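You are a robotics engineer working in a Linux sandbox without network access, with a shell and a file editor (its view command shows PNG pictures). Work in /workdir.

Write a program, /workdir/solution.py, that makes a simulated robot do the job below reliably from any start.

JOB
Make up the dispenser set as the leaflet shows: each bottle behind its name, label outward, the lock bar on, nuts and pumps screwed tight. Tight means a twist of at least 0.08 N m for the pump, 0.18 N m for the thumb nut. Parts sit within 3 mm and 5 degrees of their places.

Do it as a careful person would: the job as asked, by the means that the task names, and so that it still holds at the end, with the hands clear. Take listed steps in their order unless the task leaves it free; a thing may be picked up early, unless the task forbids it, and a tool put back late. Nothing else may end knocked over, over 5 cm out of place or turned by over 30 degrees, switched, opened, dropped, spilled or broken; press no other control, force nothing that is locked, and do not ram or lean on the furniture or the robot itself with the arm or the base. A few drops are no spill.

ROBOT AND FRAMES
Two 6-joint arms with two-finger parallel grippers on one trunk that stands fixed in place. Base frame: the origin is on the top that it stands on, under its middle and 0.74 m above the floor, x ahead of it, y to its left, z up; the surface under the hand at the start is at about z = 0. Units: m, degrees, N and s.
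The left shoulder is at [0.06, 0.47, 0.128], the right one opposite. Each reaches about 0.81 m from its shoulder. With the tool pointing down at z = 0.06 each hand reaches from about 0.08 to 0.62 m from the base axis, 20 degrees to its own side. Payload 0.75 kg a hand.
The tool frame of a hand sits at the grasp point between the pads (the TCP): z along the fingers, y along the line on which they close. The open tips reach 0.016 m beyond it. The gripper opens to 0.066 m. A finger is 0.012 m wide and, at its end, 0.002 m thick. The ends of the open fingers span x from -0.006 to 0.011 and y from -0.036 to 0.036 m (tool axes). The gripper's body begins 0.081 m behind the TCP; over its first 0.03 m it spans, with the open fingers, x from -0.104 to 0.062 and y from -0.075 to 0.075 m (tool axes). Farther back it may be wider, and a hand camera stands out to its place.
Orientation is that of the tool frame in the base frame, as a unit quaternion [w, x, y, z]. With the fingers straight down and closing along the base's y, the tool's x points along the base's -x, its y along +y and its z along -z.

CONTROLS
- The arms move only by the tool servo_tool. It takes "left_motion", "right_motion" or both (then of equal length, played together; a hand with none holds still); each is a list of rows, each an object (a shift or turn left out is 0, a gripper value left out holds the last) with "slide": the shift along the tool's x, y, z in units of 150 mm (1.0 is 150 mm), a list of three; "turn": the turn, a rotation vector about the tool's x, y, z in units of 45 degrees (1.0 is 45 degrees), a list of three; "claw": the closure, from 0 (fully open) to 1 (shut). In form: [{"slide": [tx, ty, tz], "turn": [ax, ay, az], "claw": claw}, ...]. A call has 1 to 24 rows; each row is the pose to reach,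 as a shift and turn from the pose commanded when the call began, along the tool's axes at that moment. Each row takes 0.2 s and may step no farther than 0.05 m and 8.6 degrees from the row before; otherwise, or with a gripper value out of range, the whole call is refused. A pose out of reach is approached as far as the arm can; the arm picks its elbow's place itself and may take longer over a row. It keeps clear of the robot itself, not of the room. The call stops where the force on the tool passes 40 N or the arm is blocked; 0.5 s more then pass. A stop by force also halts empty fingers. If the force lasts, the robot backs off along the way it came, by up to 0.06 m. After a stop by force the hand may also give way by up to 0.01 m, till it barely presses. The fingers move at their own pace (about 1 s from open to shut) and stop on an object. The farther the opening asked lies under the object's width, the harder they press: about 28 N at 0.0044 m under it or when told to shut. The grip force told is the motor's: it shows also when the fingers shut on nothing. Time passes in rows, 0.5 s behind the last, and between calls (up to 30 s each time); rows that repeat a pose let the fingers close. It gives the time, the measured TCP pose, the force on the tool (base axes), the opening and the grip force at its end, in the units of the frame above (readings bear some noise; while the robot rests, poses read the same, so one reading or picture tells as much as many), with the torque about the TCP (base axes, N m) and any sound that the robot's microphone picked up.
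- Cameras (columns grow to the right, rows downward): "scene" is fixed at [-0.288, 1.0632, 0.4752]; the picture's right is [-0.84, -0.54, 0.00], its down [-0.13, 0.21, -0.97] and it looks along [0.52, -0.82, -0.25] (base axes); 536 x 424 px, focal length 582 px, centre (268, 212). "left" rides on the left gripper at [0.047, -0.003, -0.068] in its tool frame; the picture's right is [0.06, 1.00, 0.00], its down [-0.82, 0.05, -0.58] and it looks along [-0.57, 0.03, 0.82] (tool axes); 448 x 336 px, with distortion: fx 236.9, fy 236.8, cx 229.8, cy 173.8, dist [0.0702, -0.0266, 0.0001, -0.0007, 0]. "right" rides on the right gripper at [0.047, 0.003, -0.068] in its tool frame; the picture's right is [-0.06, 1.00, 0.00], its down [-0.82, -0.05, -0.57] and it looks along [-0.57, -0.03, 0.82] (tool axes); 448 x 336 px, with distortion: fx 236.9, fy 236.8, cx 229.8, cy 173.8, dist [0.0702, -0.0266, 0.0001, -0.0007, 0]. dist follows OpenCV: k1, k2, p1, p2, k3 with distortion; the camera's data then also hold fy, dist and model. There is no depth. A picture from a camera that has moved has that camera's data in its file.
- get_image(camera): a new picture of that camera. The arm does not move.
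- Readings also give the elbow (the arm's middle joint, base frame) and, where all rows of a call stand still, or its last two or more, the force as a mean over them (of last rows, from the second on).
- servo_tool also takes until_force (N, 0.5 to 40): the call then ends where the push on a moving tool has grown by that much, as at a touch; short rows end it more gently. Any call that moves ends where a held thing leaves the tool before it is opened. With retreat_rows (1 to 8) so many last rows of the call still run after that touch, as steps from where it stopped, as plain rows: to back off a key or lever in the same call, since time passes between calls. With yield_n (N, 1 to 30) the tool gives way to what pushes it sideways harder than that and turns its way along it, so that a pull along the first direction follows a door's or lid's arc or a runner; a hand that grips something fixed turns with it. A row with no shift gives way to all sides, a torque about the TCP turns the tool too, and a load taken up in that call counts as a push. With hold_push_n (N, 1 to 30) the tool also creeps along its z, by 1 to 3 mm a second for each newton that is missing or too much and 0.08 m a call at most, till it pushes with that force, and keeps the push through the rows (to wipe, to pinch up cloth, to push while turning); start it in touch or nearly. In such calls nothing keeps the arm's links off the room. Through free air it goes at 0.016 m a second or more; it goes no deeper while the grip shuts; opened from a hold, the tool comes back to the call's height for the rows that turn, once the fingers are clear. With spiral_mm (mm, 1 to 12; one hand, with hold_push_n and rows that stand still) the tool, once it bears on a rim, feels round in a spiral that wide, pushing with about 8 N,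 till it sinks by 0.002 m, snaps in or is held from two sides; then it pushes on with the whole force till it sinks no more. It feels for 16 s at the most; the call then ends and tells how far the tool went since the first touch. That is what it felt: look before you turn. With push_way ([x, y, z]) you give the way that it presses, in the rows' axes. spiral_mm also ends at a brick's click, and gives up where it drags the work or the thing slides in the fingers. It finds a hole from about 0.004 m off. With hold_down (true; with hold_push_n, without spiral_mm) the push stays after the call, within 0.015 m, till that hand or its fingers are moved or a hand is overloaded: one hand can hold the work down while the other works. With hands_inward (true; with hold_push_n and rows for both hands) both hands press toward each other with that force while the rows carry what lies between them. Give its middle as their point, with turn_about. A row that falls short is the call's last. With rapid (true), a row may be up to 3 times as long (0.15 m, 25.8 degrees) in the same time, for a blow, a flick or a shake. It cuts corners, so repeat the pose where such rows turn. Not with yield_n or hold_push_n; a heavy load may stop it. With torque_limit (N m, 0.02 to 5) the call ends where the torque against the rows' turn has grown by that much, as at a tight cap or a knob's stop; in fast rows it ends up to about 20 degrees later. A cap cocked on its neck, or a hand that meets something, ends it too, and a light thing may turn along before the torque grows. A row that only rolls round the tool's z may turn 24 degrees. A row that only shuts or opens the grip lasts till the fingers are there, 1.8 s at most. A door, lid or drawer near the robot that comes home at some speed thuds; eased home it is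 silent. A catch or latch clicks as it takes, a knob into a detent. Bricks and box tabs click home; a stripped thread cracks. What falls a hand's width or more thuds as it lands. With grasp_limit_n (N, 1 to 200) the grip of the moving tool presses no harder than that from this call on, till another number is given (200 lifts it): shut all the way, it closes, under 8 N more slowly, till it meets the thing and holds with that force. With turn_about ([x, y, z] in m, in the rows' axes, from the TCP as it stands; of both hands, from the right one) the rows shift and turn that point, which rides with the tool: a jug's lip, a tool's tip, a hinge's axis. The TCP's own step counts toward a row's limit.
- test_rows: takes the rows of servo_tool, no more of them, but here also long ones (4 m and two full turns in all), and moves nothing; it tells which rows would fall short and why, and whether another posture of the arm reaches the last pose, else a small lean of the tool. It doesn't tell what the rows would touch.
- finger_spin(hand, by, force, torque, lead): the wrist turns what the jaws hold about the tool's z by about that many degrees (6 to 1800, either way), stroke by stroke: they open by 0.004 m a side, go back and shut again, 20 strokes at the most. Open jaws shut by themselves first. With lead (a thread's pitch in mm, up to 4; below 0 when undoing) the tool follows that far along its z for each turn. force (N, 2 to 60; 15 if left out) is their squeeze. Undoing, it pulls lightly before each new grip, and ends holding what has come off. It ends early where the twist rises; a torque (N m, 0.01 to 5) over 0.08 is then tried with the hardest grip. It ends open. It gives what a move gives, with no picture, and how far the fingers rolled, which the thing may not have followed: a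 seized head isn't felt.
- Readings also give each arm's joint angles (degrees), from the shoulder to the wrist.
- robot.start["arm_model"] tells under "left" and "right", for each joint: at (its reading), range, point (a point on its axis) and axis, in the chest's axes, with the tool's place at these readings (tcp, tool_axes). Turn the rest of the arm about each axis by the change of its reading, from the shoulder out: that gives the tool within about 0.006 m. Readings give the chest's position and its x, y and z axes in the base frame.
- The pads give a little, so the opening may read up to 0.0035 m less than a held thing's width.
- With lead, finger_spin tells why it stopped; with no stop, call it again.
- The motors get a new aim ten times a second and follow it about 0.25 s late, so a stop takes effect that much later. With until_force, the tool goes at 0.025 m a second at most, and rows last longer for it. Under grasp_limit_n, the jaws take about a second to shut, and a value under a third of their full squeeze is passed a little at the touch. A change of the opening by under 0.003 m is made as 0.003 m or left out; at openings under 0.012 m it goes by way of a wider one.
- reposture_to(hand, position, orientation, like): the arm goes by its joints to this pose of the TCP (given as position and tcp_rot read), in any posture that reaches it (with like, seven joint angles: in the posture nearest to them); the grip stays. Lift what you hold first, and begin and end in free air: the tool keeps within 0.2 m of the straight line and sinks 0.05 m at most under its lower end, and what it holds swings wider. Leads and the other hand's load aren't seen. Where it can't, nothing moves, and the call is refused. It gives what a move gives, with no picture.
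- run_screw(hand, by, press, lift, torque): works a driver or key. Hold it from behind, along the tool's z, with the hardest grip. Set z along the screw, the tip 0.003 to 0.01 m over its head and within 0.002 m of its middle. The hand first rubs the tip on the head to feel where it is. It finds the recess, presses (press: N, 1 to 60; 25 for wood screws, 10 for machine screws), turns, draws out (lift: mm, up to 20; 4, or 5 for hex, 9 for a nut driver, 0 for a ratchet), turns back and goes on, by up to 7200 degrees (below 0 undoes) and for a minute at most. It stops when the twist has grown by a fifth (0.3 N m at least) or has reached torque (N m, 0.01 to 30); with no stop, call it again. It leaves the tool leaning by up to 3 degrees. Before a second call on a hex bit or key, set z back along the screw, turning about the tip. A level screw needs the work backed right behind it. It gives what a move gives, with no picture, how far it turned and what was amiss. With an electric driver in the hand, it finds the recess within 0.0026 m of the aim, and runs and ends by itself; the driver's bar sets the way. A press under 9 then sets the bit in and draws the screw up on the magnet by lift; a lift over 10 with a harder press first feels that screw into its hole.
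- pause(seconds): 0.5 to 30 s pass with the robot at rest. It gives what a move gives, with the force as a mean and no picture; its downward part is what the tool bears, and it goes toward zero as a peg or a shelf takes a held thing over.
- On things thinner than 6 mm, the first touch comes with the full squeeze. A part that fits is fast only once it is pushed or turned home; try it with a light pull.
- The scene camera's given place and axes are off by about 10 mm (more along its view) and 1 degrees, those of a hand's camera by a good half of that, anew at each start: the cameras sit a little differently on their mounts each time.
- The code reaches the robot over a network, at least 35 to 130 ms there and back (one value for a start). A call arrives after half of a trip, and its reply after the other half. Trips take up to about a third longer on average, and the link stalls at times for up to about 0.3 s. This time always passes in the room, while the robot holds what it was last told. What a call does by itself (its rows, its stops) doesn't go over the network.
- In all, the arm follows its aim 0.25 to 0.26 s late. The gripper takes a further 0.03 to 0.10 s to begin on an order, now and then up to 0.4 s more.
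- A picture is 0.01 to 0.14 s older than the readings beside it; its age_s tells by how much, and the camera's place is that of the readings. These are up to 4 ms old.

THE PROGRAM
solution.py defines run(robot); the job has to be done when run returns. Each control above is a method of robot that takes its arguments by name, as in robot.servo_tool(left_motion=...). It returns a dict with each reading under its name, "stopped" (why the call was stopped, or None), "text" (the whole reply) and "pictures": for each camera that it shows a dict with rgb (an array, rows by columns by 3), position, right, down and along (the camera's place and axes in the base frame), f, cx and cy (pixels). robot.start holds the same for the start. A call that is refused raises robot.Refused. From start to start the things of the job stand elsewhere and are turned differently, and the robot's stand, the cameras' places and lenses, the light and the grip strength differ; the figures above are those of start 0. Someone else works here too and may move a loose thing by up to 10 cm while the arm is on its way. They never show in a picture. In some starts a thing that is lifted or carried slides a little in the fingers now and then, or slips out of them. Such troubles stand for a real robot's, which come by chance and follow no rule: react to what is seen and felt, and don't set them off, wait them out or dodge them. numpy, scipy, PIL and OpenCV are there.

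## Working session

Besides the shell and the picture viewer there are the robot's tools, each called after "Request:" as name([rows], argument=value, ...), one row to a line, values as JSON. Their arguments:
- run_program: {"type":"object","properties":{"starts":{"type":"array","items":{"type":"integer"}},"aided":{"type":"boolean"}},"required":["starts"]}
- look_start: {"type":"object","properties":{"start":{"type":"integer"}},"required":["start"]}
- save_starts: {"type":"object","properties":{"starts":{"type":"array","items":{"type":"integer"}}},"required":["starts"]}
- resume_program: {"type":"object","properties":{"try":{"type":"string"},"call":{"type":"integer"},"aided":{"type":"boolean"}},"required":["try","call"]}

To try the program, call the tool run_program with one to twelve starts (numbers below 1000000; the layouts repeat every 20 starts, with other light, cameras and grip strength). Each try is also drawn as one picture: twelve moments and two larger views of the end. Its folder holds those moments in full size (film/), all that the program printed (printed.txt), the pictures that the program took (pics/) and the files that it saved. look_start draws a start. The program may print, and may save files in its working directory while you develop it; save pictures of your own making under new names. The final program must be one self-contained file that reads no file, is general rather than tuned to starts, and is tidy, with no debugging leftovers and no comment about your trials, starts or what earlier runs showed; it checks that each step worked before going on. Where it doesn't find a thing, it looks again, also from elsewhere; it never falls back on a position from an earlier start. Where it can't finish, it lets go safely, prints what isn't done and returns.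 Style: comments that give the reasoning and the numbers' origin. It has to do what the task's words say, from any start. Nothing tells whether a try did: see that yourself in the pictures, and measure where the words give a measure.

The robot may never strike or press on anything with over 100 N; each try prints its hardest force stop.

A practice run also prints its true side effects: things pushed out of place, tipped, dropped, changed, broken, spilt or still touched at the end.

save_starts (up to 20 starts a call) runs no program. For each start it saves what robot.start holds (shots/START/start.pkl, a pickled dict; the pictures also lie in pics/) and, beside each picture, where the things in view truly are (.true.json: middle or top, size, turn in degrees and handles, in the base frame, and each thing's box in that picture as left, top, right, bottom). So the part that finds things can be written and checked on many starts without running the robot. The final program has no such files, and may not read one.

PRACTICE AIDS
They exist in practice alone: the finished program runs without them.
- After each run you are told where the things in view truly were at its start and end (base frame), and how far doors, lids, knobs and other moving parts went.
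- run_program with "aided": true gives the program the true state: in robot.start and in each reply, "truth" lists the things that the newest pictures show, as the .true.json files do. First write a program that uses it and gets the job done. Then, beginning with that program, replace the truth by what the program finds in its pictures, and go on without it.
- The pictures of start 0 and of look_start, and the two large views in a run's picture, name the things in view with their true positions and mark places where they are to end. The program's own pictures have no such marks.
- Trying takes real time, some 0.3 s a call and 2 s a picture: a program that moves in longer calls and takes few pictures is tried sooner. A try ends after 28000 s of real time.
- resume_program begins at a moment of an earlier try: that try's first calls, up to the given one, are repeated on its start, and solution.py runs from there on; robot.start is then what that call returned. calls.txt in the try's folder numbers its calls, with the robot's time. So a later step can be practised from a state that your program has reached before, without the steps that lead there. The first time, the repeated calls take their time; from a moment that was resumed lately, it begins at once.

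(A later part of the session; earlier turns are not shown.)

```bash
cd /workdir && cat dev/s86_bottles.py dev/s88_bar.py dev/s95_job.py dev/s30_parts.py dev/s40_belief.py
```

```text
# ---------------------------------------------------------------- names and bottles

NAME_PLATE = np.array(list(itertools.product(range(-24, 25, 3), (-40,), (14, 17, 20, 23, 26)))) * MM
LABEL = np.array([[(x, -24, z) for x in range(-13, 14, 2)] for z in range(42, 76)]) * MM
LETTERS = 0.12      # a line of letters is darker than the paper by over this share


class BottleWork(Salvage):
    def read_names(self):
        """Find the side that bears the names. Each name's plate has its bottle's colour."""
        stand = self.stand
        for lean, arm in itertools.product((25, 35, 15), self.arms):
            view = self.look_at(arm, stand.middle, -arm.sign * 90 * DEG, 0.25, lean * DEG)
            if view is None or not self.track_stand(view):
                continue
            if arm.camera.seen_from(stand)[1, 3] > 0:
                stand.turn(np.pi)
            # The top's glow tints this face, so the plates are compared with the wood
            # beside them: green is about 0.15 less red, orange 0.25 more.
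            at = stand.seen_from(arm.camera)
            *plates, wood = [view.redness(carry(at, NAME_PLATE + (x, 0, 0))) for x in (-PITCH, 0, PITCH, 0.11)]
            note("names", plates=np.array(plates) - wood)  #DEV
            green, orange = np.argmin(plates), np.argmax(plates)
            if plates[green] < wood - 0.06 and plates[orange] > wood + 0.08:
                for bottle, k in zip(self.bottles, (green, 3 - green - orange, orange)):
                    bottle.goal = pose(((k - 1) * PITCH, 0, POCKET_FLOOR))
                return
        raise Trouble("the names on the stand were not found")

    def lettering(self, view, bottle):
        """For each face in sight, by its turn from the front: how much darker the line
        of the name (0.058 m up) is than the blank lines over and under it."""
        at, screens, found = bottle.seen_from(view.arm.camera), Group(self.screens(bottle)), {}
        eye = inverse(at)[:3, 3]
        for turn in np.arange(4) * np.pi / 2:
            face = upright(0, 0, 0, turn)
            points = carry(face, LABEL)
            pixels, shown = view.in_view(carry(at, points))
            shown &= ~screens.hides(eye, points.reshape(-1, 3)).reshape(shown.shape)
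            columns = shown.all(0)
            slant = -unit(eye - points.mean((0, 1))) @ face[:3, 1]
            if slant < 0.12 or columns.mean() < 0.5:
                continue
            lines = cv2.remap(view.tones[..., 0].copy(), pixels.astype(np.float32), None, cv2.INTER_LINEAR)
            lines = np.convolve(lines[:, columns].mean(1), np.ones(3) / 3, "valid")
            darker = max(1 - lines[k] / min(lines[:k].max(), lines[k:].max()) for k in range(10, 22))
            if darker > LETTERS or slant > 0.3:     # at a glance, letters may blur away
                found[turn] = darker
        note("lettering", name=bottle.name, faces={round(t / DEG): round(float(v), 3) for t, v in found.items()})  #DEV
        return found

    def find_label(self, bottle):
        """By how much the label is turned from the bottle's front. The faces are looked at one
        by one, till it is seen or three are blank; the first is the one nearest to the arm."""
        faces, turns = {}, np.arange(4) * np.pi / 2
        facing = yaw_of(bottle.pose) + np.pi / 2       # the heading from which its front is seen
        if bottle.parent is None:
            turns = sorted(turns, key=lambda turn: abs(wrap(facing + turn - np.pi / 8)))
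        for turn, lean in itertools.product(turns, (8, 25)):
            if turn in faces:
                continue
            view = self.peer(bottle.middle, facing + turn, 0.26, lean * DEG)
            if view is not None and self.track(view, bottle, 0.4):
                faces.update(self.lettering(view, bottle))
            if max(faces.values(), default=0) > LETTERS:
                return max(faces, key=faces.get)
        if len(faces) == 3:
            return next(turn for turn in turns if turn not in faces)
        raise Trouble(f"the label of the {bottle.name} was not found")

    def set_bottle(self, bottle):
        self.locate(self.left, bottle, self.bottles)
        if tilt_of(bottle.pose) < 35 * DEG:
            bottle.turn(self.find_label(bottle))
        if not self.sits(bottle):
            # The tips go 0.018 m under the shoulder, no more, so as to fit between two bottles.
            # Looking across the stand, the camera sees it on both sides of the bottle.
            grips = [grip_at(0, BOTTLE_SHOULDER - 2 * MM, h * DEG) for h in (90, -90, 0, 180)]
            arm = self.take(bottle, self.arms, grips)
            self.bring(arm, 0.06)
            self.enter(arm, 28 * MM, DECK - POCKET_FLOOR, 2.2 * MM, (6 * MM, 3 * MM))
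            self.seat(arm)
            self.release(arm, 55 * MM)
            if self.find_label(bottle) != 0:
                raise Trouble(f"the label of the {bottle.name} does not face outward")
        self.join(bottle)


# ---------------------------------------------------------------- the lock bar

class BarWork(BottleWork):
    def set_bar(self):
        bar = self.bar
        bar.goal = pose((0, 0, BAR_SEAT))
        self.locate(self.right, bar, [self.rack, bar, *self.pumps])
        if abs(wrap(yaw_of(bar.pose) - yaw_of(self.stand.pose))) > 90 * DEG:
            bar.turn(np.pi)
        if not self.sits(bar):
            # The tips end flush with its underside, where they will come between two bottles.
            grips = [grip_at(x, 16 * MM, h * DEG) for x in BAR_GRIPS for h in (0, 180)]
            grips.sort(key=lambda g: (-min(self.clearance(bar.pose @ g, BAR.opening, bar), 8 * MM),
                                      (bar.pose @ g)[0, 0] > 0))
            arm = self.take(bar, self.arms[::-1], grips)
            self.bring(arm, 0.05)
            # The necks stand 0.027 m over its seat and guide it to the studs.
            self.enter(arm, 34 * MM, STUD_TIP - BAR_SEAT, 4 * MM, (3 * MM, 2 * MM), 1 * DEG)
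            self.seat(arm)
            self.release(arm, BAR.opening)
        self.join(bar)


# ---------------------------------------------------------------- the job

class Job(ScrewWork):
    def raise_hands(self):
        """Note what has been lost, let go of what is fixed, and go up."""
        for arm in self.arms:
            if arm.held or arm.squeeze > 5:
                arm.relax()
            if arm.held and arm.opening < arm.grasp - 4 * MM:
                arm.held.attach(None, 0)
                arm.held.known, arm.held = False, None
            if arm.squeeze > 5 and not arm.held:
                arm.set_fingers(min(GAPE, arm.opening + 14 * MM))
            if arm.pose[2, 3] < self.ceiling(arm) - 0.015:
                self.withdraw(arm)

    def recover(self):
        """After a trouble: see where the stand is by now, and get both hands free."""
        self.raise_hands()
        if self.stand.known:
            self.survey_stand(self.right if self.left.held else self.left, self.stand.middle, 1)
        for arm in self.arms:
            if arm.held:
                self.put_away(arm)
        # The hands can lean to make up for 0.01 m of reach. Under the bar, the posts cannot be taken.
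        if self.bottles[0].goal is not None and not self.bar.placed and self.spare_reach(self.stand.pose) < -0.01:
            self.bring_stand()

    def persist(self, step, *details):
        """Do a step, and try it again as long as that may help."""
        for attempt in range(10):
            try:
                if attempt:
                    self.recover()
                return step(*details)
            except Trouble as trouble:
                note("TROUBLE", text=str(trouble))  #DEV
                problem = trouble
        raise problem

    def place_stand(self):
        for arm, near in ((self.left, np.array([0.37, 0.03, 0])), (self.right, None)):
            self.survey_stand(arm, self.stand.middle if self.stand.known else near, 3)
        self.bring_stand()

    def stand_back(self):
        self.raise_hands()
        for arm in self.arms:
            if arm.held:
                self.put_away(arm)
            if not arm.parked:
                self.park(arm)

    def steps(self):
        """The leaflet's steps in their order, each with what is done after it."""
        for arm in self.arms:
            yield f"finding the {arm.side} camera", self.calibrate, arm
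        yield "bringing the stand within reach", self.place_stand
        yield "reading the names", self.read_names
        for bottle in self.bottles:
            yield f"the {bottle.name}", self.set_bottle, bottle
        yield "the lock bar", self.set_bar
        for nut, end, which in zip(self.nuts, (-POST, POST), ("first", "second")):
            yield f"the {which} thumb nut", self.set_nut, nut, end
        for pump, bottle in zip(self.pumps, self.bottles):
            yield f"the pump of the {bottle.name}", self.set_pump, pump, bottle


def run(robot):
    job = Job(robot)
    steps = list(job.steps())
    try:
        while steps:
            job.persist(*steps[0][1:])
            note("DONE", step=steps[0][0])  #DEV
            steps.pop(0)
        print("The dispenser set is made up.")
    except Trouble as trouble:
        print(f"Gave up, as {trouble}. Not done: {', '.join(step[0] for step in steps)}.")
    try:
        job.persist(job.stand_back)
    except Trouble as trouble:
        print(f"The hands are not clear, as {trouble}.")


# ---------------------------------------------------------------- the parts
# Sizes were measured in close pictures of the parts. Each part's frame has z up
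# its axis and its front (names, label, nozzle) toward -y.

PITCH = 66 * MM             # from pocket to pocket
POST = 122 * MM             # from the stand's middle to each post
DECK = 35 * MM              # top of the stand's base
POCKET_FLOOR = 12 * MM
BAR_SEAT = 108 * MM         # the posts' shoulders
STUD_TIP = 128 * MM
BOTTLE_SHOULDER = 95 * MM
BOTTLE_TOP = 123 * MM
BAR_THICKNESS = 8 * MM
BAR_GRIPS = mm(33, -33, 99, -99)    # between its holes
NECK_RIM = 14 * MM          # how high over its place a pump rests on top of the neck
TUBE = 80 * MM              # a pump's dip tube, under its collar
TRAY_FLOOR = 6 * MM
RACK_TOP = 94 * MM

# Colours as ranges of hue (degrees), saturation and brightness; see View.coloured.
COLOURS = {
    "green": ((105, 175), (0.22, 9), (8, 256)),
    "white": ((-30, 125), (0, 0.36), (45, 256)),
    "orange": ((43, 63), (0.75, 9), (12, 256)),
    "brass": ((60, 90), (0.6, 9), (15, 256)),
    "red wood": ((15, 50), (0.25, 1.15), (8, 256)),
    "pine": ((48, 80), (0.42, 1.1), (12, 256)),
    "black": ((-181, 181), (0, 0.27), (0, 85)),
    "blue": ((-165, -105), (0.2, 9), (12, 256)),
}


class Kind:
    """A sort of part. heart holds points inside it, which from every side lie within
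    its outline; period is the turn about z after which its shape looks the same;
    shapes under tail show only while it is out of its holder. hold gives (mm) its width
    between the pads, the opening to come with, and the height for a slanting grip."""

    def __init__(self, shapes, heart, period, hold=(0, 0, 0), weight=0.0, feet=((0, 0, 0),), tail=(), group=Group):
        self.shape, self.whole, self.weight = group(shapes), group([*shapes, *tail]), weight
        self.skin, self.heart, self.period = self.whole.skin, np.array(heart) * MM, period
        self.feet = np.array(feet, float)
        self.middle = self.heart.mean(0) * (0, 0, 1)
        self.size = length(np.ptp(self.skin, axis=0))
        self.width, self.opening, self.waist = mm(*hold)


def stand_kind():
    shapes = [Block(mm(-137, -40, 0), (137 * MM, 40 * MM, DECK), sunk=1.5 * MM)]
    for k in (-1, 0, 1):    # a pocket shows best at the foot of its chamfer
        corners = [(k * PITCH + i * 24.8 * MM, j * 24.8 * MM, DECK - 1.5 * MM)
                   for i, j in ((-1, -1), (1, -1), (1, 1), (-1, 1))]
        shapes.append(Mark(outline(corners, dark=1)))
    for x in (-POST, POST):
        shapes += [Rod(x, 0, 6 * MM, DECK, BAR_SEAT),
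                   Rod(x, 0, 2.75 * MM, BAR_SEAT, STUD_TIP, rims=("top",))]
    return Kind(shapes, [(x, 0, 30) for x in (-100, 0, 100)], np.pi)


STAND = stand_kind()
BOTTLE = Kind([Block(mm(-24, -24, 0), (24 * MM, 24 * MM, BOTTLE_SHOULDER), rounding=5 * MM),
               Rod(0, 0, 10.9 * MM, BOTTLE_SHOULDER + 2 * MM, BOTTLE_TOP, rims=("top",)),
               Mark(circle(0, 0, BOTTLE_TOP, 8.2 * MM, dark=1))],
              list(itertools.product((-17, 0, 17), (-17, 0, 17), (8, 35, 60, 88))), np.pi / 2,
              hold=(48, 66, 58), weight=2.3)
BAR = Kind([Plate(mm(-137, -22, 0), (137 * MM, 22 * MM, BAR_THICKNESS), 1.5 * MM,
                  [(k * PITCH, 12.7 * MM) for k in (-1, 0, 1)] + [(-POST, 3.5 * MM), (POST, 3.5 * MM)])],
           list(itertools.product((-110, -95, -38, -28, 28, 38, 95, 110), (-14, 0, 14), (6,))), np.pi,
           hold=(44, 56, 4), weight=0.6, feet=((-POST, 0, 0), (POST, 0, 0)))
NUT = Kind([Rod(0, 0, *mm(8, 0, 7), rims=("foot",)), Rod(0, 0, *mm(13.2, 7, 18.4), rims=("foot",)),
            Rod(0, 0, *mm(12.7, 18.4, 19), rims=("top",)), Mark(circle(0, 0, *mm(19, 3.25), dark=1))],
           list(itertools.product((-7, 0, 7), (-7, 7), (13, 17))), 0, hold=(26, 42, 13))
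PUMP = Kind([Rod(0, 0, *mm(16, 0, 17.5), dark=1), Rod(0, 0, *mm(6, 17.5, 28), rims=(), dark=1),
             Rod(0, 0, *mm(12.1, 28, 37.4), dark=1), Rod(0, 0, *mm(10.3, 37.4, 39.5), rims=("top",), dark=1),
             Block(mm(-3.3, -29, 31), mm(3.3, -9, 38.2), rounding=1 * MM)],
            list(itertools.product((-9, 0, 9), (-9, 0, 9), (4, 14)))
            + list(itertools.product((-6, 6), (-6, 6), (34,))) + [(0, -18, 35), (0, -25, 35)], 2 * np.pi,
            hold=(32, 46, 9), weight=0.2, group=Outline,
            tail=[Rod(0, 0, *mm(3, -78, 0), rims=()), Rod(0, 0, 2 * MM, -TUBE, -78 * MM, rims=("foot",))])
TUBE_LINE = np.outer(np.linspace(-0.25, -0.9, 9), TUBE * UP)
# The sides and the end of the nozzle, where it stands out over the collar.
NOZZLE = [Mark(stroke(mm(*a, 37), mm(*b, 37))) for a, b in
          (((-3.1, -17), (-3.1, -28)), ((3.1, -17), (3.1, -28)), ((-2.5, -28.8), (2.5, -28.8)))]
MAST = Rod(0, 0, 0.05, 0, 0.3)      # the robot's camera mast, as wide as its foot
RACK = Kind([Block(mm(-120, -18, 6), (120 * MM, 18 * MM, RACK_TOP))],
            list(itertools.product((-110, -55, -30, 30, 55, 110), (0,), (30, 60, 90))), np.pi)


# ---------------------------------------------------------------- what is where
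# The arms' readings are off by several degrees, so one Kalman filter holds a tree
# of frames (joint zeros, hands, cameras, parts), each with six unknown errors.
# Every fit in a picture ties a part to a camera and corrects them all.

class Belief:
    def __init__(self):
        self.frames, self.cov = [], np.zeros((0, 0))

    def add(self, frame):
        """Make room for a frame's errors, and return their place in the state."""
        self.frames.append(frame)
        self.cov = np.pad(self.cov, (0, 6))
        return slice(len(self.cov) - 6, len(self.cov))

    def chain(self, frame):
        """A frame's pose in the room, and how it moves (in its axes) with the errors."""
        if frame is None:
            return np.eye(4), np.zeros((6, len(self.cov)))
        T, H = self.chain(frame.parent)
        at, own = frame.local()
        H = adjoint(inverse(at)) @ H
        H[:, frame.span] += own
        return T @ at, H

    def between(self, camera, frame):
        """The frame as the camera should see it: pose, covariance and Jacobian."""
        (A, Ha), (B, Hb) = self.chain(camera), self.chain(frame)
        at = inverse(A) @ B
        H = Hb - adjoint(inverse(at)) @ Ha
        return at, H @ self.cov @ H.T + spread_of(0.02, 0.01), H

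    def learn(self, camera, frame, fit):
        _, spread, H = self.between(camera, frame)
        prior = np.linalg.inv(spread)
        gain = self.cov @ H.T @ prior
        for _ in range(3):      # errors of several degrees are not quite linear
            change = gain @ six(inverse(self.between(camera, frame)[0]) @ fit.at)
            for other in self.frames:
                other.correct(change[other.span])
        # However many edges agree, the shapes are true to only 0.3 mm and 0.15 degrees.
        floor = np.linalg.inv(spread_of(0.3, 0.15))
        info = fit.info - fit.info @ np.linalg.solve(fit.info + floor, fit.info)
        self.cov -= gain @ (spread - np.linalg.inv(prior + info)) @ gain.T
        self.cov = (self.cov + self.cov.T) / 2


class Frame:
    """A pose within a parent frame (None: the room), known but for a small error."""

    def __init__(self, belief, parent=None, at=np.eye(4), spread=0):
        self.belief, self.span = belief, belief.add(self)
        self.put(parent, at, spread)

    def put(self, parent, at, spread):
        self.parent, self.at = parent, at
        self.belief.cov[self.span] = self.belief.cov[:, self.span] = 0
        self.loosen(spread)

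    def attach(self, parent, spread):
        """Let it ride with another parent from where it is now."""
        self.put(parent, self.seen_from(parent), spread)

    def loosen(self, spread):
        self.belief.cov[self.span, self.span] += spread

    def fade(self, kept, spread):
        """Keep only this share of what is known about a passing error."""
        self.at = unsix(kept * six(self.at))
        self.belief.cov[self.span] *= kept
        self.belief.cov[:, self.span] *= kept
        self.loosen((1 - kept ** 2) * spread)

    def local(self):
        return self.at, np.eye(6)

    def correct(self, change):
        self.at = self.at @ unsix(change)

    @property
    def pose(self):
        return self.belief.chain(self)[0]

    def seen_from(self, other):
        return inverse(self.belief.chain(other)[0]) @ self.pose


class Thing(Frame):
    def __init__(self, belief, name, kind, colour):
        super().__init__(belief)
        self.name, self.kind, self.colour = name, kind, colour
        self.known = False      # whether it has a pose of its own
        self.placed = False     # whether it is done with, and counts as part of the stand
        self.goal = None        # its place on the stand
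        self.home = None        # where it was first taken from
        self.touched = False    # whether a hand has been at it, so that it may lie in any way
        self.turned = None      # how far it has been screwed on, once it is on its thread

    @property
    def middle(self):
        return carry(self.pose, self.kind.middle)

    @property
    def shape(self):
        """What shows of it: all, unless it stands in a holder."""
        held = self.parent is not None and not isinstance(self.parent, Thing)
        return self.kind.whole if held or tilt_of(self.pose) > 20 * DEG else self.kind.shape

    def turn(self, angle):
        """Take another side for its front; the thing itself stays as it is."""
        half = upright(0, 0, 0, angle)
        self.at = self.at @ half
        back = adjoint(inverse(half))
        self.belief.cov[self.span] = back @ self.belief.cov[self.span]
        self.belief.cov[:, self.span] = self.belief.cov[:, self.span] @ back.T
```

```bash
cd /workdir && cat tmp/y1.py; ls tmp/*.py | tr '\n' ' '; ls runs | tail -15; cat build.py; cat tmp/sm.sh tmp/lg.sh; cat dev/devlog.py
```

```text
import pickle,glob,sys,numpy as np
for d in sys.argv[1:]:
    D=pickle.load(open('runs/'+d+'/log.pkl','rb')); L=D['replies']; G=[x for x in D['log'] if x['name'] in('thumb nut','pump') and x['ok']]
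    print(d)
    for n,(a,k,r) in enumerate(L):
        if 'torque_limit' in k and isinstance(r,dict):
            s='left' if 'left_motion' in k else 'right'
            ang=k[s+'_motion'][-1]['turn'][2]*45
            if ang<250: continue
            P=lambda i: np.array(L[i][2][s+'_position'])*1000
            m=n-2
            while s+'_position' not in L[m][2]: m-=1
            b=[x for x in G if x['call']<n][-1]; c=[x for x in G if x['call']>n][0]
            print(n,s,'at',P(n-1).round(1),'grip',(P(n-1)-P(m)).round(1),'stroke',(P(n)-P(n-1)).round(1),'open',(P(n+1)-P(n)).round(1),'part',((c['world']-b['world'])[:3,3]*1000).round(1),'F',L[n-1][2][s+'_wrist_force'],r[s+'_wrist_force'])
tmp/_all.py tmp/a1.py tmp/a2.py tmp/a3.py tmp/a4.py tmp/a5.py tmp/crop.py tmp/ds.py tmp/ed50.py tmp/ed51.py tmp/ed52.py tmp/ed53.py tmp/f1.py tmp/f2.py tmp/f3.py tmp/f4.py tmp/f5.py tmp/f6.py tmp/f7.py tmp/f8.py tmp/g1.py tmp/g2.py tmp/g3.py tmp/g4.py tmp/h1.py tmp/h2.py tmp/i1.py tmp/i2.py tmp/lay.py tmp/mkds.py tmp/mont.py tmp/noz.py tmp/nutfit.py tmp/p1.py tmp/p2.py tmp/p3.py tmp/q1.py tmp/q2.py tmp/q3.py tmp/r1.py tmp/rd.py tmp/rp.py tmp/s50_arm_jointspace.py tmp/sheet.py tmp/show.py tmp/sol047.py tmp/sub.py tmp/views.py tmp/vm.py tmp/x1.py tmp/x2.py tmp/x3.py tmp/x4.py tmp/x5.py tmp/y1.py tmp/y2.py tmp/y3.py 050_start205
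050_start206
050_start207
050_start208
050_start209
051_start210
051_start211
051_start212
051_start213
051_start214
051_start215
051_start216
051_start217
051_start218
051_start219
"""python3 build.py [final] [extra.py] [RUN CALL]: joins dev/sNN_*.py into solution.py.
With RUN and CALL the job's state at that call is embedded; extra.py then defines resume(job)."""
import glob,sys,re,os,io,pickle,base64,zlib
src=''.join(open(f).read() for f in sorted(glob.glob('/workdir/dev/s[0-9][0-9]_*.py')))
if 'final' in sys.argv:
    src=''.join(l for l in src.splitlines(True) if not l.rstrip().endswith('#DEV'))
else:
    src+=''.join(open(a).read() for a in sys.argv[1:] if a.endswith('.py'))
    rest=[a for a in sys.argv[1:] if not a.endswith('.py')]
    if rest:
        import replay
        d,n=os.path.abspath('runs/'+rest[0]),int(rest[1]); cache=f'{d}/state{n}.bin'
        if not os.path.exists(cache): open(cache,'wb').write(replay.state_at(d,n))
        src+='''
_STATE=%r
def run(robot):
    import io,base64,zlib
    class U(pickle.Unpickler):
        def persistent_load(s,n): return robot if n=='robot' else None if n=='none' else globals().get(n) or globals()['Job']
    job=U(io.BytesIO(zlib.decompress(base64.b64decode(_STATE)))).load(); _Dev.scene=job; _Dev.calls=%d
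    job.__class__=[c for c in globals().values() if isinstance(c,type) and issubclass(c,Scene)][-1]
    for a in job.arms: a.take(robot.start)
    resume(job)
'''%(base64.b64encode(zlib.compress(open(cache,'rb').read())).decode(),n)
    src+=open('/workdir/dev/devlog.py').read()
compile(src,'solution.py','exec'); open('/workdir/solution.py','w').write(src); print(len(src.splitlines()),'lines')
#!/bin/bash
# summary of a run: tmp/sm.sh RUN [from] [to] [width]
awk -v a=${2:-0} -v b=${3:-99999} '$1>=a && $1<=b' /workdir/runs/$1/dev.txt | grep -E "INJECTED|TROUBLE|trouble|hunted|salvage|DONE|left the tool|alias|real|Error|REFUSED" | sed -e "s/'//g" -e 's/{text: //' -e 's/{step: //' -e 's/{name: //' -e 's/the left arm was stopped: injected/inj/' -e 's/the right arm was stopped: injected/inj/' | grep -v "TROUBLE inj" | cut -c1-${4:-260}
#!/bin/bash
# lg.sh RUN from to pattern
awk -v a=${2:-0} -v b=${3:-99999} '$1>=a && $1<=b' /workdir/runs/$1/dev.txt | grep -E "${4:-stroke|tighten|screwed|gripped|TROUBLE|DONE|nozzle|spiral|measure}" | sed -e "s/'opening'/o/; s/'torque'/t/; s/'by'/by/; s/'squeeze'/sq/; s/CALL servo_tool {'hold_push_n'.*} t [0-9.]* the [a-z]* tool went since the/SPIRAL/; s/'//g" | cut -c1-${5:-150}


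# ================================================================ DEV ONLY
import pickle, time, os
class _Dev:
    views=[]; log=[]; scene=None; calls=0; replies=[]; truth={}; lines=[]
def _f(v,k=1): return '['+' '.join('%.1f'%(x*k) for x in np.ravel(v))+']'
def _p(T): return '%s yaw %.1f tilt %.1f'%(_f(T[:3,3],1000),yaw_of(T)/DEG,min(tilt_of(T),np.pi-tilt_of(T))/DEG)
def say(*a): _Dev.lines.append('%3d '%_Dev.calls+' '.join(str(x) for x in a))
def _flush(view):
    if getattr(view,'drawn',None) is None: return
    s=2; im=cv2.resize(((view.rgb[:,:,::-1]/255.)**.7*255).astype(np.uint8),None,fx=s,fy=s,interpolation=cv2.INTER_CUBIC)
    for i,(px,col,text) in enumerate(view.drawn):
        for p in px: cv2.circle(im,tuple(np.rint(((p+.5)*s-.5)*16).astype(int)),18,col,-1,cv2.LINE_AA,4)
        cv2.putText(im,text,(4,im.shape[0]-8-24*i),0,.7,col,2)
    cv2.putText(im,str(view.call)+' '+view.arm.side,(4,24),0,.8,(0,255,255),2)
    cv2.imwrite('v%03d.jpg'%view.call,im,[1,88])
def note(what,**k):
    if what=='try': return
    if what=='scene': _Dev.scene=k['scene']
    elif what=='view':
        for v in _Dev.views: _flush(v)
        v=k['view']; v.drawn=[]; v.call=_Dev.calls or (0 if v.arm.side=='left' else 999); _Dev.views=[v]
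    elif what=='fit':
        v,f=k['view'],k['fit']
        if f is None: say('  ',k['name'],'NOT FOUND'); v.drawn.append(([],(0,0,255),k['name']+' none')); return
        free=v.free
        if k['name']=='fingers': v.free=v.whole
        px=v.visible_edges(k['shape'],f.at)[1]; v.free=free
        text='%s r%.2f m%.2f n%d c%.2f s%.0f'%(k['name'],getattr(f,'rating',f.match),f.match,f.count,getattr(f,'share',0),getattr(f,'surprise',0))
        v.drawn.append((px,((0,255,0),(255,255,0),(255,0,255))[len(v.drawn)%3] if k['ok'] else (0,0,255),text))
        t=k.get('thing'); extra=''
        if t is not None:
            extra=_p(v.pose@f.at) if t.parent is None or t.parent not in (v.arm.hand,) else 'in hand '+_f(six(DOWN@v.arm.camera.at@f.at)/[MM,MM,MM,DEG,DEG,DEG])
        say('  ',v.arm.side[0],'OK ' if k['ok'] else 'BAD',text,extra)
        _Dev.log.append(dict(call=v.call,name=k['name'],side=v.arm.side,at=f.at,info=f.info,ok=k['ok'],angles=v.arm.joints.angles.copy(),opening=v.arm.opening,mount=v.arm.camera.at.copy(),match=f.match,
            held=v.arm.held.name if v.arm.held else None,zeros=v.arm.joints.zeros.copy(),world=None if t is None else t.pose,inhand=t is not None and t.parent is v.arm.hand,placed=t is not None and t.parent is _Dev.scene.stand))
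    elif what=='examine':
        t=k['thing']; say('   examine',t.name,_p(t.pose),' '.join('r%.2f/v%.1f'%(f.rating,f.shown)+('/t%.1f,%d'%f.tube if hasattr(f,'tube') else '') for f in k['fits']))
        if k['fits']: v,f=k['views'][0],k['fits'][0]; v.drawn.append((v.visible_edges(f.shape,f.at)[1],(0,255,0) if f.rating>.48 else (0,0,255),'%s r%.2f'%(t.name,f.rating)))
    elif what=='go':
        d=k['at'][:3,3]-k['T'][:3,3]; r=_Dev.replies[-1][2]
        say(k['side'][0],'go',_f(k['T'][:3,3],1000),'hd %.0f lean %.0f'%(heading_of(-k['T'][:3,0])/DEG,180-tilt_of(k['T'])/DEG),'off',_f(d,1000),_f(six(k['at']@inverse(k['T']))[3:]/DEG),'F',_f(r[k['side']+'_wrist_force']),'lag',_f((k['arm'].aim-k['arm'].joints.angles)/DEG),'mv',_f((k['arm'].joints.angles-k['before'])/DEG),k['stopped'] or '')
    else: say(what,{a:(_p(b) if getattr(b,'shape',0)==(4,4) else np.round(b,4).tolist() if isinstance(b,(np.ndarray,float)) else b) for a,b in k.items()})
class _Recorder:
    def __init__(s,robot): s._r=robot; s.start=robot.start; s.Refused=robot.Refused; _Dev.replies.append(('start',{},s._strip(robot.start)))
    def _strip(s,r):
        r=dict(r); r['pictures']={c:{a:b for a,b in p.items() if a!='rgb'} for c,p in (r.get('pictures') or {}).items()}; return r
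    def __getattr__(s,name):
        def call(**k):
            _Dev.calls+=1
            try: r=getattr(s._r,name)(**k)
            except s.Refused as e:
                _Dev.replies.append((name,k,str(e))); say('REFUSED',name,str(e)[:300]); raise
            _Dev.replies.append((name,k,s._strip(r)))
            if name not in('get_image',) and (name!='servo_tool' or len(k)>1 or r['stopped']):
                t=r['text']; own=[l for l in t.split('\n') if not l.startswith(('left_','right_','chest','time_s','left joints','right joints'))]
                say('CALL',name,{a:b for a,b in k.items() if 'motion' not in a},'t',r.get('time_s'),' | '.join(own)[:600])
            return r
        return call
_run=run
def run(robot):
    t0=time.time()
    try: _run(_Recorder(robot))
    except BaseException:
        import traceback; say(traceback.format_exc()); raise
    finally:
        for v in _Dev.views: _flush(v)
        if _Dev.scene:
            for a in _Dev.scene.arms: say(a.side,'zeros',_f(a.joints.zeros/DEG),'mount',_f((a.camera.at-a.told_mount)[:3,3],1000),'sag',_f(a.sag/DEG))
            for t in _Dev.scene.things:
                if t.known: say(t.name,_p(t.pose))
        say('real',round(time.time()-t0),'cpu',round(time.process_time()))
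        open('dev.txt','w').write('\n'.join(_Dev.lines)+'\n'); pickle.dump(dict(replies=_Dev.replies,log=_Dev.log),open('log.pkl','wb'))
```

```bash
cd /workdir && cat dev/s10_shapes.py dev/s20_view.py
```

```text
# ---------------------------------------------------------------- shapes
# A shape gives the edges that it shows to an eye, as rows of point, tangent and
# the direction in which the picture has to get darker across it (0 if either),
# tells which points it hides from that eye, and has a skin of points about 5 mm
# apart, by which the hands keep clear of it.

def spaced(low, high, step=5 * MM):
    return np.linspace(low, high, int(np.ceil((high - low) / step)) + 1)


def stroke(a, b, dark=(0, 0, 0)):
    a, b = np.array(a, float), np.array(b, float)
    count = max(2, int(length(b - a) / (0.7 * MM)))
    rows = np.empty((count, 9))
    rows[:, :3] = a + np.outer((np.arange(count) + 0.5) / count, b - a)
    rows[:, 3:6] = (b - a) / count
    rows[:, 6:] = dark
    return rows


def circle(x, y, z, radius, dark=0):
    """A level circle; dark is 1 where its inside is the darker, -1 its outside."""
    count = max(24, int(2 * np.pi * radius / (0.7 * MM)))
    a = np.arange(count) * 2 * np.pi / count
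    out = np.c_[np.cos(a), np.sin(a), 0 * a]
    along = np.cross(UP, out) * 2 * np.pi * radius / count
    return np.c_[out * radius + (x, y, z), along, -dark * out]


def outline(corners, dark=0):
    """A closed line through the corners, with dark as for a circle."""
    corners = np.array(corners, float)
    middle = corners.mean(0)
    return np.vstack([stroke(a, b, dark * unit(middle - (a + b) / 2))
                      for a, b in zip(corners, np.roll(corners, -1, 0))])


class Mark:
    """Edges on a face, seen only from the side that the face looks to."""

    def __init__(self, rows, facing=UP):
        self.rows, self.facing = rows, np.array(facing, float)
        self.skin = np.empty((0, 3))

    def edges(self, eye):
        sight = eye - self.rows[:, :3]
        # Under 7 degrees of slant a face's edges run together in the picture.
        return self.rows[sight @ self.facing > 0.12 * np.linalg.norm(sight, axis=1)]

    def hides(self, eye, points):
        return np.zeros(len(points), bool)


class Block:
    """A box. With rounded edges only its outline shows sharply."""

    def __init__(self, low, high, rounding=0.0, sunk=0.0):
        self.low, self.high = np.array(low, float), np.array(high, float)
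        self.rounding = rounding
        self.sunk = sunk        # marks this deep under the top are still in sight
        grid = np.array(list(itertools.product(*map(spaced, self.low, self.high))))
        self.skin = grid[((grid == self.low) | (grid == self.high)).any(1)]

    def edges(self, eye):
        found = [np.empty((0, 9))]
        r = self.rounding
        ends = (self.low + r, self.high - r)
        for k in range(3):
            i, j = (k + 1) % 3, (k + 2) % 3
            for si, sj in itertools.product((0, 1), repeat=2):
                a = ends[0].copy()
                a[i], a[j] = ends[si][i], ends[sj][j]
                b = a.copy()
                b[k] = ends[1][k]
                out = np.zeros(3)
                out[i], out[j] = 2 * si - 1, 2 * sj - 1
                sight = eye - a
                seen = int(sight[i] * out[i] > r) + int(sight[j] * out[j] > r)
                if seen == 0 or (r and seen == 2):
                    continue
                if r:
                    sight[k] = 0
                    side = unit(np.cross(np.eye(3)[k], sight))
                    side *= np.sign(side @ out)
                    a, b = a + r * side, b + r * side
                found.append(stroke(a, b))
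        return np.vstack(found)

    def hides(self, eye, points):
        shrink = 0.3 * MM + 0.3 * self.rounding
        with np.errstate(divide="ignore", invalid="ignore"):
            t0 = (self.low + shrink - eye) / (points - eye)
            t1 = (self.high - shrink - self.sunk * UP - eye) / (points - eye)
        enter, leave = np.minimum(t0, t1).max(1), np.maximum(t0, t1).min(1)
        return (enter < leave) & (enter < 1) & (leave > 0)


class Plate(Block):
    """A box with upright holes, each given as x and radius, along its middle line."""

    def __init__(self, low, high, rounding, holes):
        super().__init__(low, high, rounding)
        self.holes = holes
        self.rims = [circle(x, 0, self.high[2], radius) for x, radius in holes]

    def edges(self, eye):
        return np.vstack([super().edges(eye)] + self.rims)

    def hides(self, eye, points):
        hidden, ray = super().hides(eye, points), points - eye
        with np.errstate(divide="ignore", invalid="ignore"):
            crossings = [eye + ray * np.minimum((z - eye[2]) / ray[:, 2:], 1)
                         for z in (self.low[2], self.high[2])]
        for x, radius in self.holes:
            off = [np.hypot(at[:, 0] - x, at[:, 1]) for at in crossings]
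            hidden &= np.maximum(*off) > radius
        return hidden


class Rod:
    """An upright cylinder; rims names the end circles that show as edges."""

    def __init__(self, x, y, radius, foot, top, rims=("foot", "top"), dark=0):
        self.at, self.radius = np.array([x, y]), radius
        self.foot, self.top, self.dark = foot, top, dark
        self.rims = [circle(x, y, getattr(self, rim), radius) for rim in rims]
        self.skin = np.vstack([circle(x, y, z, radius)[::6, :3] for z in spaced(foot, top)])

    def edges(self, eye):
        found = [np.empty((0, 9))] + self.rims
        sight = eye[:2] - self.at
        if length(sight) > 1.5 * self.radius:
            for sign in (-1, 1):
                a = np.arctan2(sight[1], sight[0]) + sign * np.arccos(self.radius / length(sight))
                out = np.array([np.cos(a), np.sin(a), 0])
                x, y = self.at + self.radius * out[:2]
                found.append(stroke((x, y, self.foot), (x, y, self.top), -self.dark * out))
        return np.vstack(found)

    def hides(self, eye, points):
        ray, start = points - eye, eye[:2] - self.at
        a = (ray[:, :2] ** 2).sum(1) + 1e-12
        b = ray[:, :2] @ start
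        room = b * b - a * (start @ start - (self.radius - 0.2 * MM) ** 2)
        root = np.sqrt(np.maximum(room, 0))
        with np.errstate(divide="ignore", invalid="ignore"):
            t0 = (self.foot + 0.1 * MM - eye[2]) / ray[:, 2]
            t1 = (self.top - 0.1 * MM - eye[2]) / ray[:, 2]
        enter = np.maximum((-b - root) / a, np.minimum(t0, t1))
        leave = np.minimum((-b + root) / a, np.maximum(t0, t1))
        return (room > 0) & (enter < leave) & (enter < 1) & (leave > 0)


class Group:
    """Shapes that stand together at a pose. With shows off they only hide."""

    def __init__(self, shapes, at=None, shows=True):
        self.shapes, self.shows = list(shapes), shows
        self.at = np.eye(4) if at is None else at
        self.back = inverse(self.at)

    @property
    def skin(self):
        return carry(self.at, np.vstack([shape.skin for shape in self.shapes]))

    def edges(self, eye):
        if not self.shows:
            return np.empty((0, 9))
        eye = carry(self.back, eye)
        rows = np.vstack([shape.edges(eye) for shape in self.shapes])
        turn = self.at[:3, :3].T
        return np.c_[carry(self.at, rows[:, :3]), rows[:, 3:6] @ turn, rows[:, 6:] @ turn]

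    def hides(self, eye, points):
        eye, points = carry(self.back, eye), carry(self.back, points)
        hidden = np.zeros(len(points), bool)
        for shape in self.shapes:
            hidden |= shape.hides(eye, points)
        return hidden


class Outline(Group):
    """Shapes of one dark colour, of which only the edges against the background show."""

    def edges(self, eye):
        rows = super().edges(eye)
        return rows[~self.hides(eye, 2 * rows[:, :3] - eye)]


# ---------------------------------------------------------------- pictures

class Fit:
    """A shape's pose in the camera's frame, and how well the picture bears it out."""

    def __init__(self, at, info, match, count):
        self.at = at            # pose of the shape
        self.info = info        # inverse covariance from the edges, in the shape's axes
        self.match = match      # share of the edges in view that were found
        self.count = count      # edge points in view, one every 3 px


class View:
    """One picture, and the fitting of shapes to its edges."""

    def __init__(self, picture):
        self.rgb = np.ascontiguousarray(picture["rgb"]).astype(np.float32)
        self.height, self.width = self.rgb.shape[:2]
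        self.f = np.array([picture["f"], picture.get("fy", picture["f"])])
        self.centre = np.array([picture["cx"], picture["cy"]])
        self.dist = np.array(picture.get("dist", np.zeros(5)), float)
        axes = np.array([picture["right"], picture["down"], picture["along"]]).T
        self.told = pose(picture["position"], Rotation.from_matrix(axes).as_rotvec())
        self.free = np.ones((self.height, self.width), bool)
        self.free[:2] = self.free[-2:] = self.free[:, :2] = self.free[:, -2:] = False
        # Brightness and two colour differences. Shadows hardly change the latter,
        # so those count for more.
        mix = np.array([[1 / 3, 1 / 3, 1 / 3], [1.0, -1.0, 0], [0.5, 0.5, -1.0]], np.float32)
        self.tones = cv2.GaussianBlur(self.rgb @ mix.T, (0, 0), 0.6)
        self.maps = {}
        self.hue, self.saturation, self.brightness = self.colours()

    def colours(self):
        """Hue and saturation from the logarithms of red and blue over green, which shade
        leaves alone. The cast is taken out by the wooden top, which is at 0.11, -0.27."""
        soft = cv2.GaussianBlur(self.rgb, (0, 0), 1.2)
        red, blue = (np.log((soft[..., k] + 5) / (soft[..., 1] + 5)) for k in (0, 2))
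        brightness = soft.mean(2)
        top = (np.abs(red - 0.11) < 0.15) & (np.abs(blue + 0.27) < 0.16) & (brightness > 60)
        if top.mean() > 0.08:
            red, blue = red - np.median(red[top]) + 0.11, blue - np.median(blue[top]) - 0.27
        return np.degrees(np.arctan2(-blue, red)), np.hypot(red, blue), brightness

    def coloured(self, colour):
        """Which pixels have one of the COLOURS."""
        values = self.hue, self.saturation, self.brightness
        return np.all([(low <= v) & (v < high) for v, (low, high) in zip(values, COLOURS[colour])], axis=0)

    def share(self, colour, points):
        """Which share of those points that are in view has this colour, and how many are."""
        pixels, shown = self.in_view(points)
        i = np.rint(pixels[shown]).astype(int)
        return self.coloured(colour)[i[:, 1], i[:, 0]].sum() / max(len(i), 1), len(i)

    def near(self, colour, points, least):
        """Which points are in view with at least this share of the colour within 8 px."""
        if colour not in self.maps:
            self.maps[colour] = cv2.blur((self.coloured(colour) & self.free).astype(np.float32), (17, 17))
        pixels, shown = self.in_view(points)
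        i = np.rint(pixels[shown]).astype(int)
        shown[shown] = self.maps[colour][i[:, 1], i[:, 0]] > least
        return shown

    def redness(self, points):
        """The mean logarithm of red over green at those points that are in view."""
        pixels, shown = self.in_view(points)
        i = np.rint(pixels[shown]).astype(int)
        red = (self.saturation * np.cos(self.hue * DEG))[i[:, 1], i[:, 0]]
        return red.mean() if len(red) else np.nan

    def cover(self, points):
        """Leave out the part of the picture that the hull of these points takes up."""
        mask = np.zeros(self.free.shape, np.uint8)
        cv2.fillConvexPoly(mask, cv2.convexHull(self.project(points).astype(np.int32)), 1)
        self.free &= cv2.dilate(mask, np.ones((5, 5), np.uint8)) == 0

    def project(self, points):
        points = np.asarray(points, float)
        u = points[..., :2] / np.maximum(points[..., 2:], 1e-4)
        r2 = np.minimum((u * u).sum(-1, keepdims=True), 2.0)
        return u * (1 + self.dist[0] * r2 + self.dist[1] * r2 * r2) * self.f + self.centre

    def ray(self, pixels):
        """Directions (z = 1) in the camera's frame through these pixels."""
        bent = (np.asarray(pixels, float) - self.centre) / self.f
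        u = bent
        for _ in range(5):
            r2 = (u * u).sum(-1, keepdims=True)
            u = bent / (1 + self.dist[0] * r2 + self.dist[1] * r2 * r2)
        return np.concatenate([u, np.ones_like(u[..., :1])], -1)

    def in_view(self, points):
        """Pixels of these points, and which of them the picture shows."""
        pixels = self.project(points)
        i = np.clip(np.rint(pixels), 0, (self.width - 1, self.height - 1)).astype(int)
        return pixels, self.free[i[..., 1], i[..., 0]] & (np.asarray(points)[..., 2] > 0.02)

    def visible_edges(self, shape, at, spacing=3.0):
        """The shape's edge points in view, about spacing px apart: their rows, pixels,
        normals in the picture, and the sign of the brightness step along those."""
        eye = inverse(at)[:3, 3]
        rows = shape.edges(eye)
        pixels, shown = self.in_view(carry(at, rows[:, :3]))
        rows, pixels = rows[shown], pixels[shown]
        step = self.project(carry(at, rows[:, :3] + rows[:, 3:6])) - pixels
        size = np.linalg.norm(step, axis=1) + 1e-9
        keep = np.diff(np.floor(np.cumsum(np.minimum(size, spacing)) / spacing), prepend=0) > 0
        keep[keep] = ~shape.hides(eye, rows[keep, :3])
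        rows, pixels, step = rows[keep], pixels[keep], step[keep] / size[keep, None]
        normals = np.c_[-step[:, 1], step[:, 0]]
        darker = self.project(carry(at, rows[:, :3] + 1e-4 * rows[:, 6:])) - pixels
        return rows, pixels, normals, -np.sign(np.round((darker * normals).sum(1), 6))

    def steps(self, pixels, normals, signs, reach):
        """Edges met along each normal within reach px: their offsets and how clear
        they are (0 to 1), with 0 where there is no peak."""
        t = np.arange(-reach - 2, reach + 3, dtype=float)
        tangents = np.c_[normals[:, 1], -normals[:, 0]]
        profile = 0
        for side in (-1.5, 0, 1.5):     # the mean along the edge lessens the grain
            grid = (pixels + side * tangents)[:, None] + t[None, :, None] * normals[:, None]
            grid = grid.astype(np.float32)
            profile = profile + cv2.remap(self.tones, grid, None, cv2.INTER_LINEAR,
                                          borderMode=cv2.BORDER_REPLICATE) / 3
        slope = profile[:, 2:] - profile[:, :-2]
        size = np.linalg.norm(slope, axis=2)
        before, here, after = size[:, :-2], size[:, 1:-1], size[:, 2:]
        peak = (here >= before) & (here > after)
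        offset = t[2:-2] + 0.5 * (before - after) / np.minimum(before - 2 * here + after, -1e-6)
        # Contrast is taken against the brightness there, so edges in shadow count too.
        contrast = here / (profile[:, 2:-2, 0] + 25)
        clear = peak * contrast ** 2 / (contrast ** 2 + 0.06 ** 2)
        clear[slope[:, 1:-1, 0] * signs[:, None] < 0] *= 0.15
        return np.where(peak, offset, 0), clear

    def fit(self, shape, at, spread, reach=8, expected=None):
        """Fit the shape from the pose at. spread is the covariance of the expected pose
        (shift, turn in the shape's axes), reach how many px an edge may be off."""
        expected = at if expected is None else expected
        prior = np.linalg.inv(spread)
        info, match, count = np.zeros((6, 6)), 0.0, 0
        widths = [w for w in (12, 8, 5.5, 4, 3, 2, 1.4) if w <= reach * 0.6] + [1.0, 0.8]
        for width in widths:
            rows, pixels, normals, signs = self.visible_edges(shape, at)
            count = len(rows)
            if count < 8:
                return Fit(at, np.zeros((6, 6)), 0.0, count)
            offset, clear = self.steps(pixels, normals, signs, int(2 * width + 1.5))
            points = rows[:, :3]
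            seen = carry(at, points)
            # How each edge point moves along its normal as the shape shifts and turns.
            pull = normals * self.f / seen[:, 2:]
            pull = np.c_[pull, -(pull * seen[:, :2]).sum(1) / seen[:, 2]] @ at[:3, :3]
            J = np.c_[pull, np.cross(points, pull)]
            astray = six(inverse(expected) @ at)
            move = np.zeros(6)
            for _ in range(4):
                # Each point is drawn to the edges near it, by their clearness; the
                # constant stands for "none of these".
                near = clear * np.exp(-0.5 * ((offset - (J @ move)[:, None]) / width) ** 2)
                total = near.sum(1)
                aim = (near * offset).sum(1) / (total + 1e-9)
                # Neighbouring points share their errors: each counts as 1.5 widths off.
                weight = total / (total + 0.25) / (1.5 * width) ** 2
                info = J.T @ (weight[:, None] * J)
                move = np.linalg.solve(info + prior, J.T @ (weight * aim) - prior @ astray)
            at = at @ unsix(move)
            match = float(near.max(1).mean())
        return Fit(at, info, match, count)

    def edge_maps(self, slack):
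        """How clear an edge lies within slack px of each pixel: maps 0 to 15 for the
        directions in which it gets brighter, 16 to 23 for either sense."""
        if slack not in self.maps:
            soft = cv2.GaussianBlur(self.tones, (0, 0), 1.0)
            gx, gy = (cv2.Sobel(soft, cv2.CV_32F, *d) / (4 * (soft[..., :1] + 25))
                      for d in ((1, 0), (0, 1)))
            whole = (gx * gx + gy * gy).sum(2) + 1e-9
            clear = whole / (whole + 0.05 ** 2) * self.free
            disc = cv2.getStructuringElement(cv2.MORPH_ELLIPSE, (2 * slack + 1,) * 2)
            maps = np.zeros((24, self.height, self.width), np.float32)
            for k in range(8):
                slope = gx * np.float32(np.cos(k * np.pi / 8)) + gy * np.float32(np.sin(k * np.pi / 8))
                answer = clear * ((slope * slope).sum(2) / whole) ** 6
                for i, part in ((k, slope[..., 0] > 0), (k + 8, slope[..., 0] <= 0)):
                    maps[i] = cv2.GaussianBlur(cv2.dilate(answer * part, disc), (0, 0), slack / 2)
                maps[16 + k] = np.maximum(maps[k], maps[k + 8])
            # Clutter answers in all directions alike, and so gains nothing.
            self.maps[slack] = (maps - 0.8 * maps[16:].mean(0) - 0.05) * self.free
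        return self.maps[slack]

    def search(self, shape, trials, slack=4, best=6):
        """Try the shape at each pose of trials, moved by each of the shifts (camera axes)
        that go with it. Returns the best few poses that differ from each other."""
        maps, found = self.edge_maps(slack), []
        for at, shifts in trials:
            shifts, eye = np.asarray(shifts, np.float32), inverse(at)[:3, 3]
            rows = shape.edges(eye)
            rows = rows[::len(rows) // 200 + 1]
            rows = rows[~shape.hides(eye, rows[:, :3])]
            points = carry(at, rows[:, :3]).astype(np.float32) + shifts[:, None]
            pixels, shown = self.in_view(points)
            # An edge's normal in the picture is that of the plane through it and the eye.
            normal = np.cross(points, (rows[:, 3:6] @ at[:3, :3].T).astype(np.float32))
            darker = (normal * (rows[:, 6:] @ at[:3, :3].T)).sum(2)
            k = np.rint(np.arctan2(normal[..., 1], normal[..., 0]) * 8 / np.pi).astype(int)
            k = np.where(rows[:, 6:].any(1), (k + 8 * (darker > 0)) % 16, 16 + k % 8)
            i = np.clip(np.rint(pixels), 0, (self.width - 1, self.height - 1)).astype(int)
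            score = (maps[k, i[..., 1], i[..., 0]] * shown).sum(1) / max(len(rows), 1)
            found += [(score[j], shifts[j], at) for j in np.argsort(-score)[:2 * best]]
        chosen = []
        for _, shift, at in sorted(found, key=lambda item: -item[0])[:400]:
            at = pose(shift) @ at
            apart = (six(inverse(other) @ at) for other in chosen)
            if all(length(d[:3]) > 0.008 * slack * length(at[:3, 3]) or length(d[3:]) > 12 * DEG for d in apart):
                chosen.append(at)
                if len(chosen) == best:
                    break
        return chosen
```

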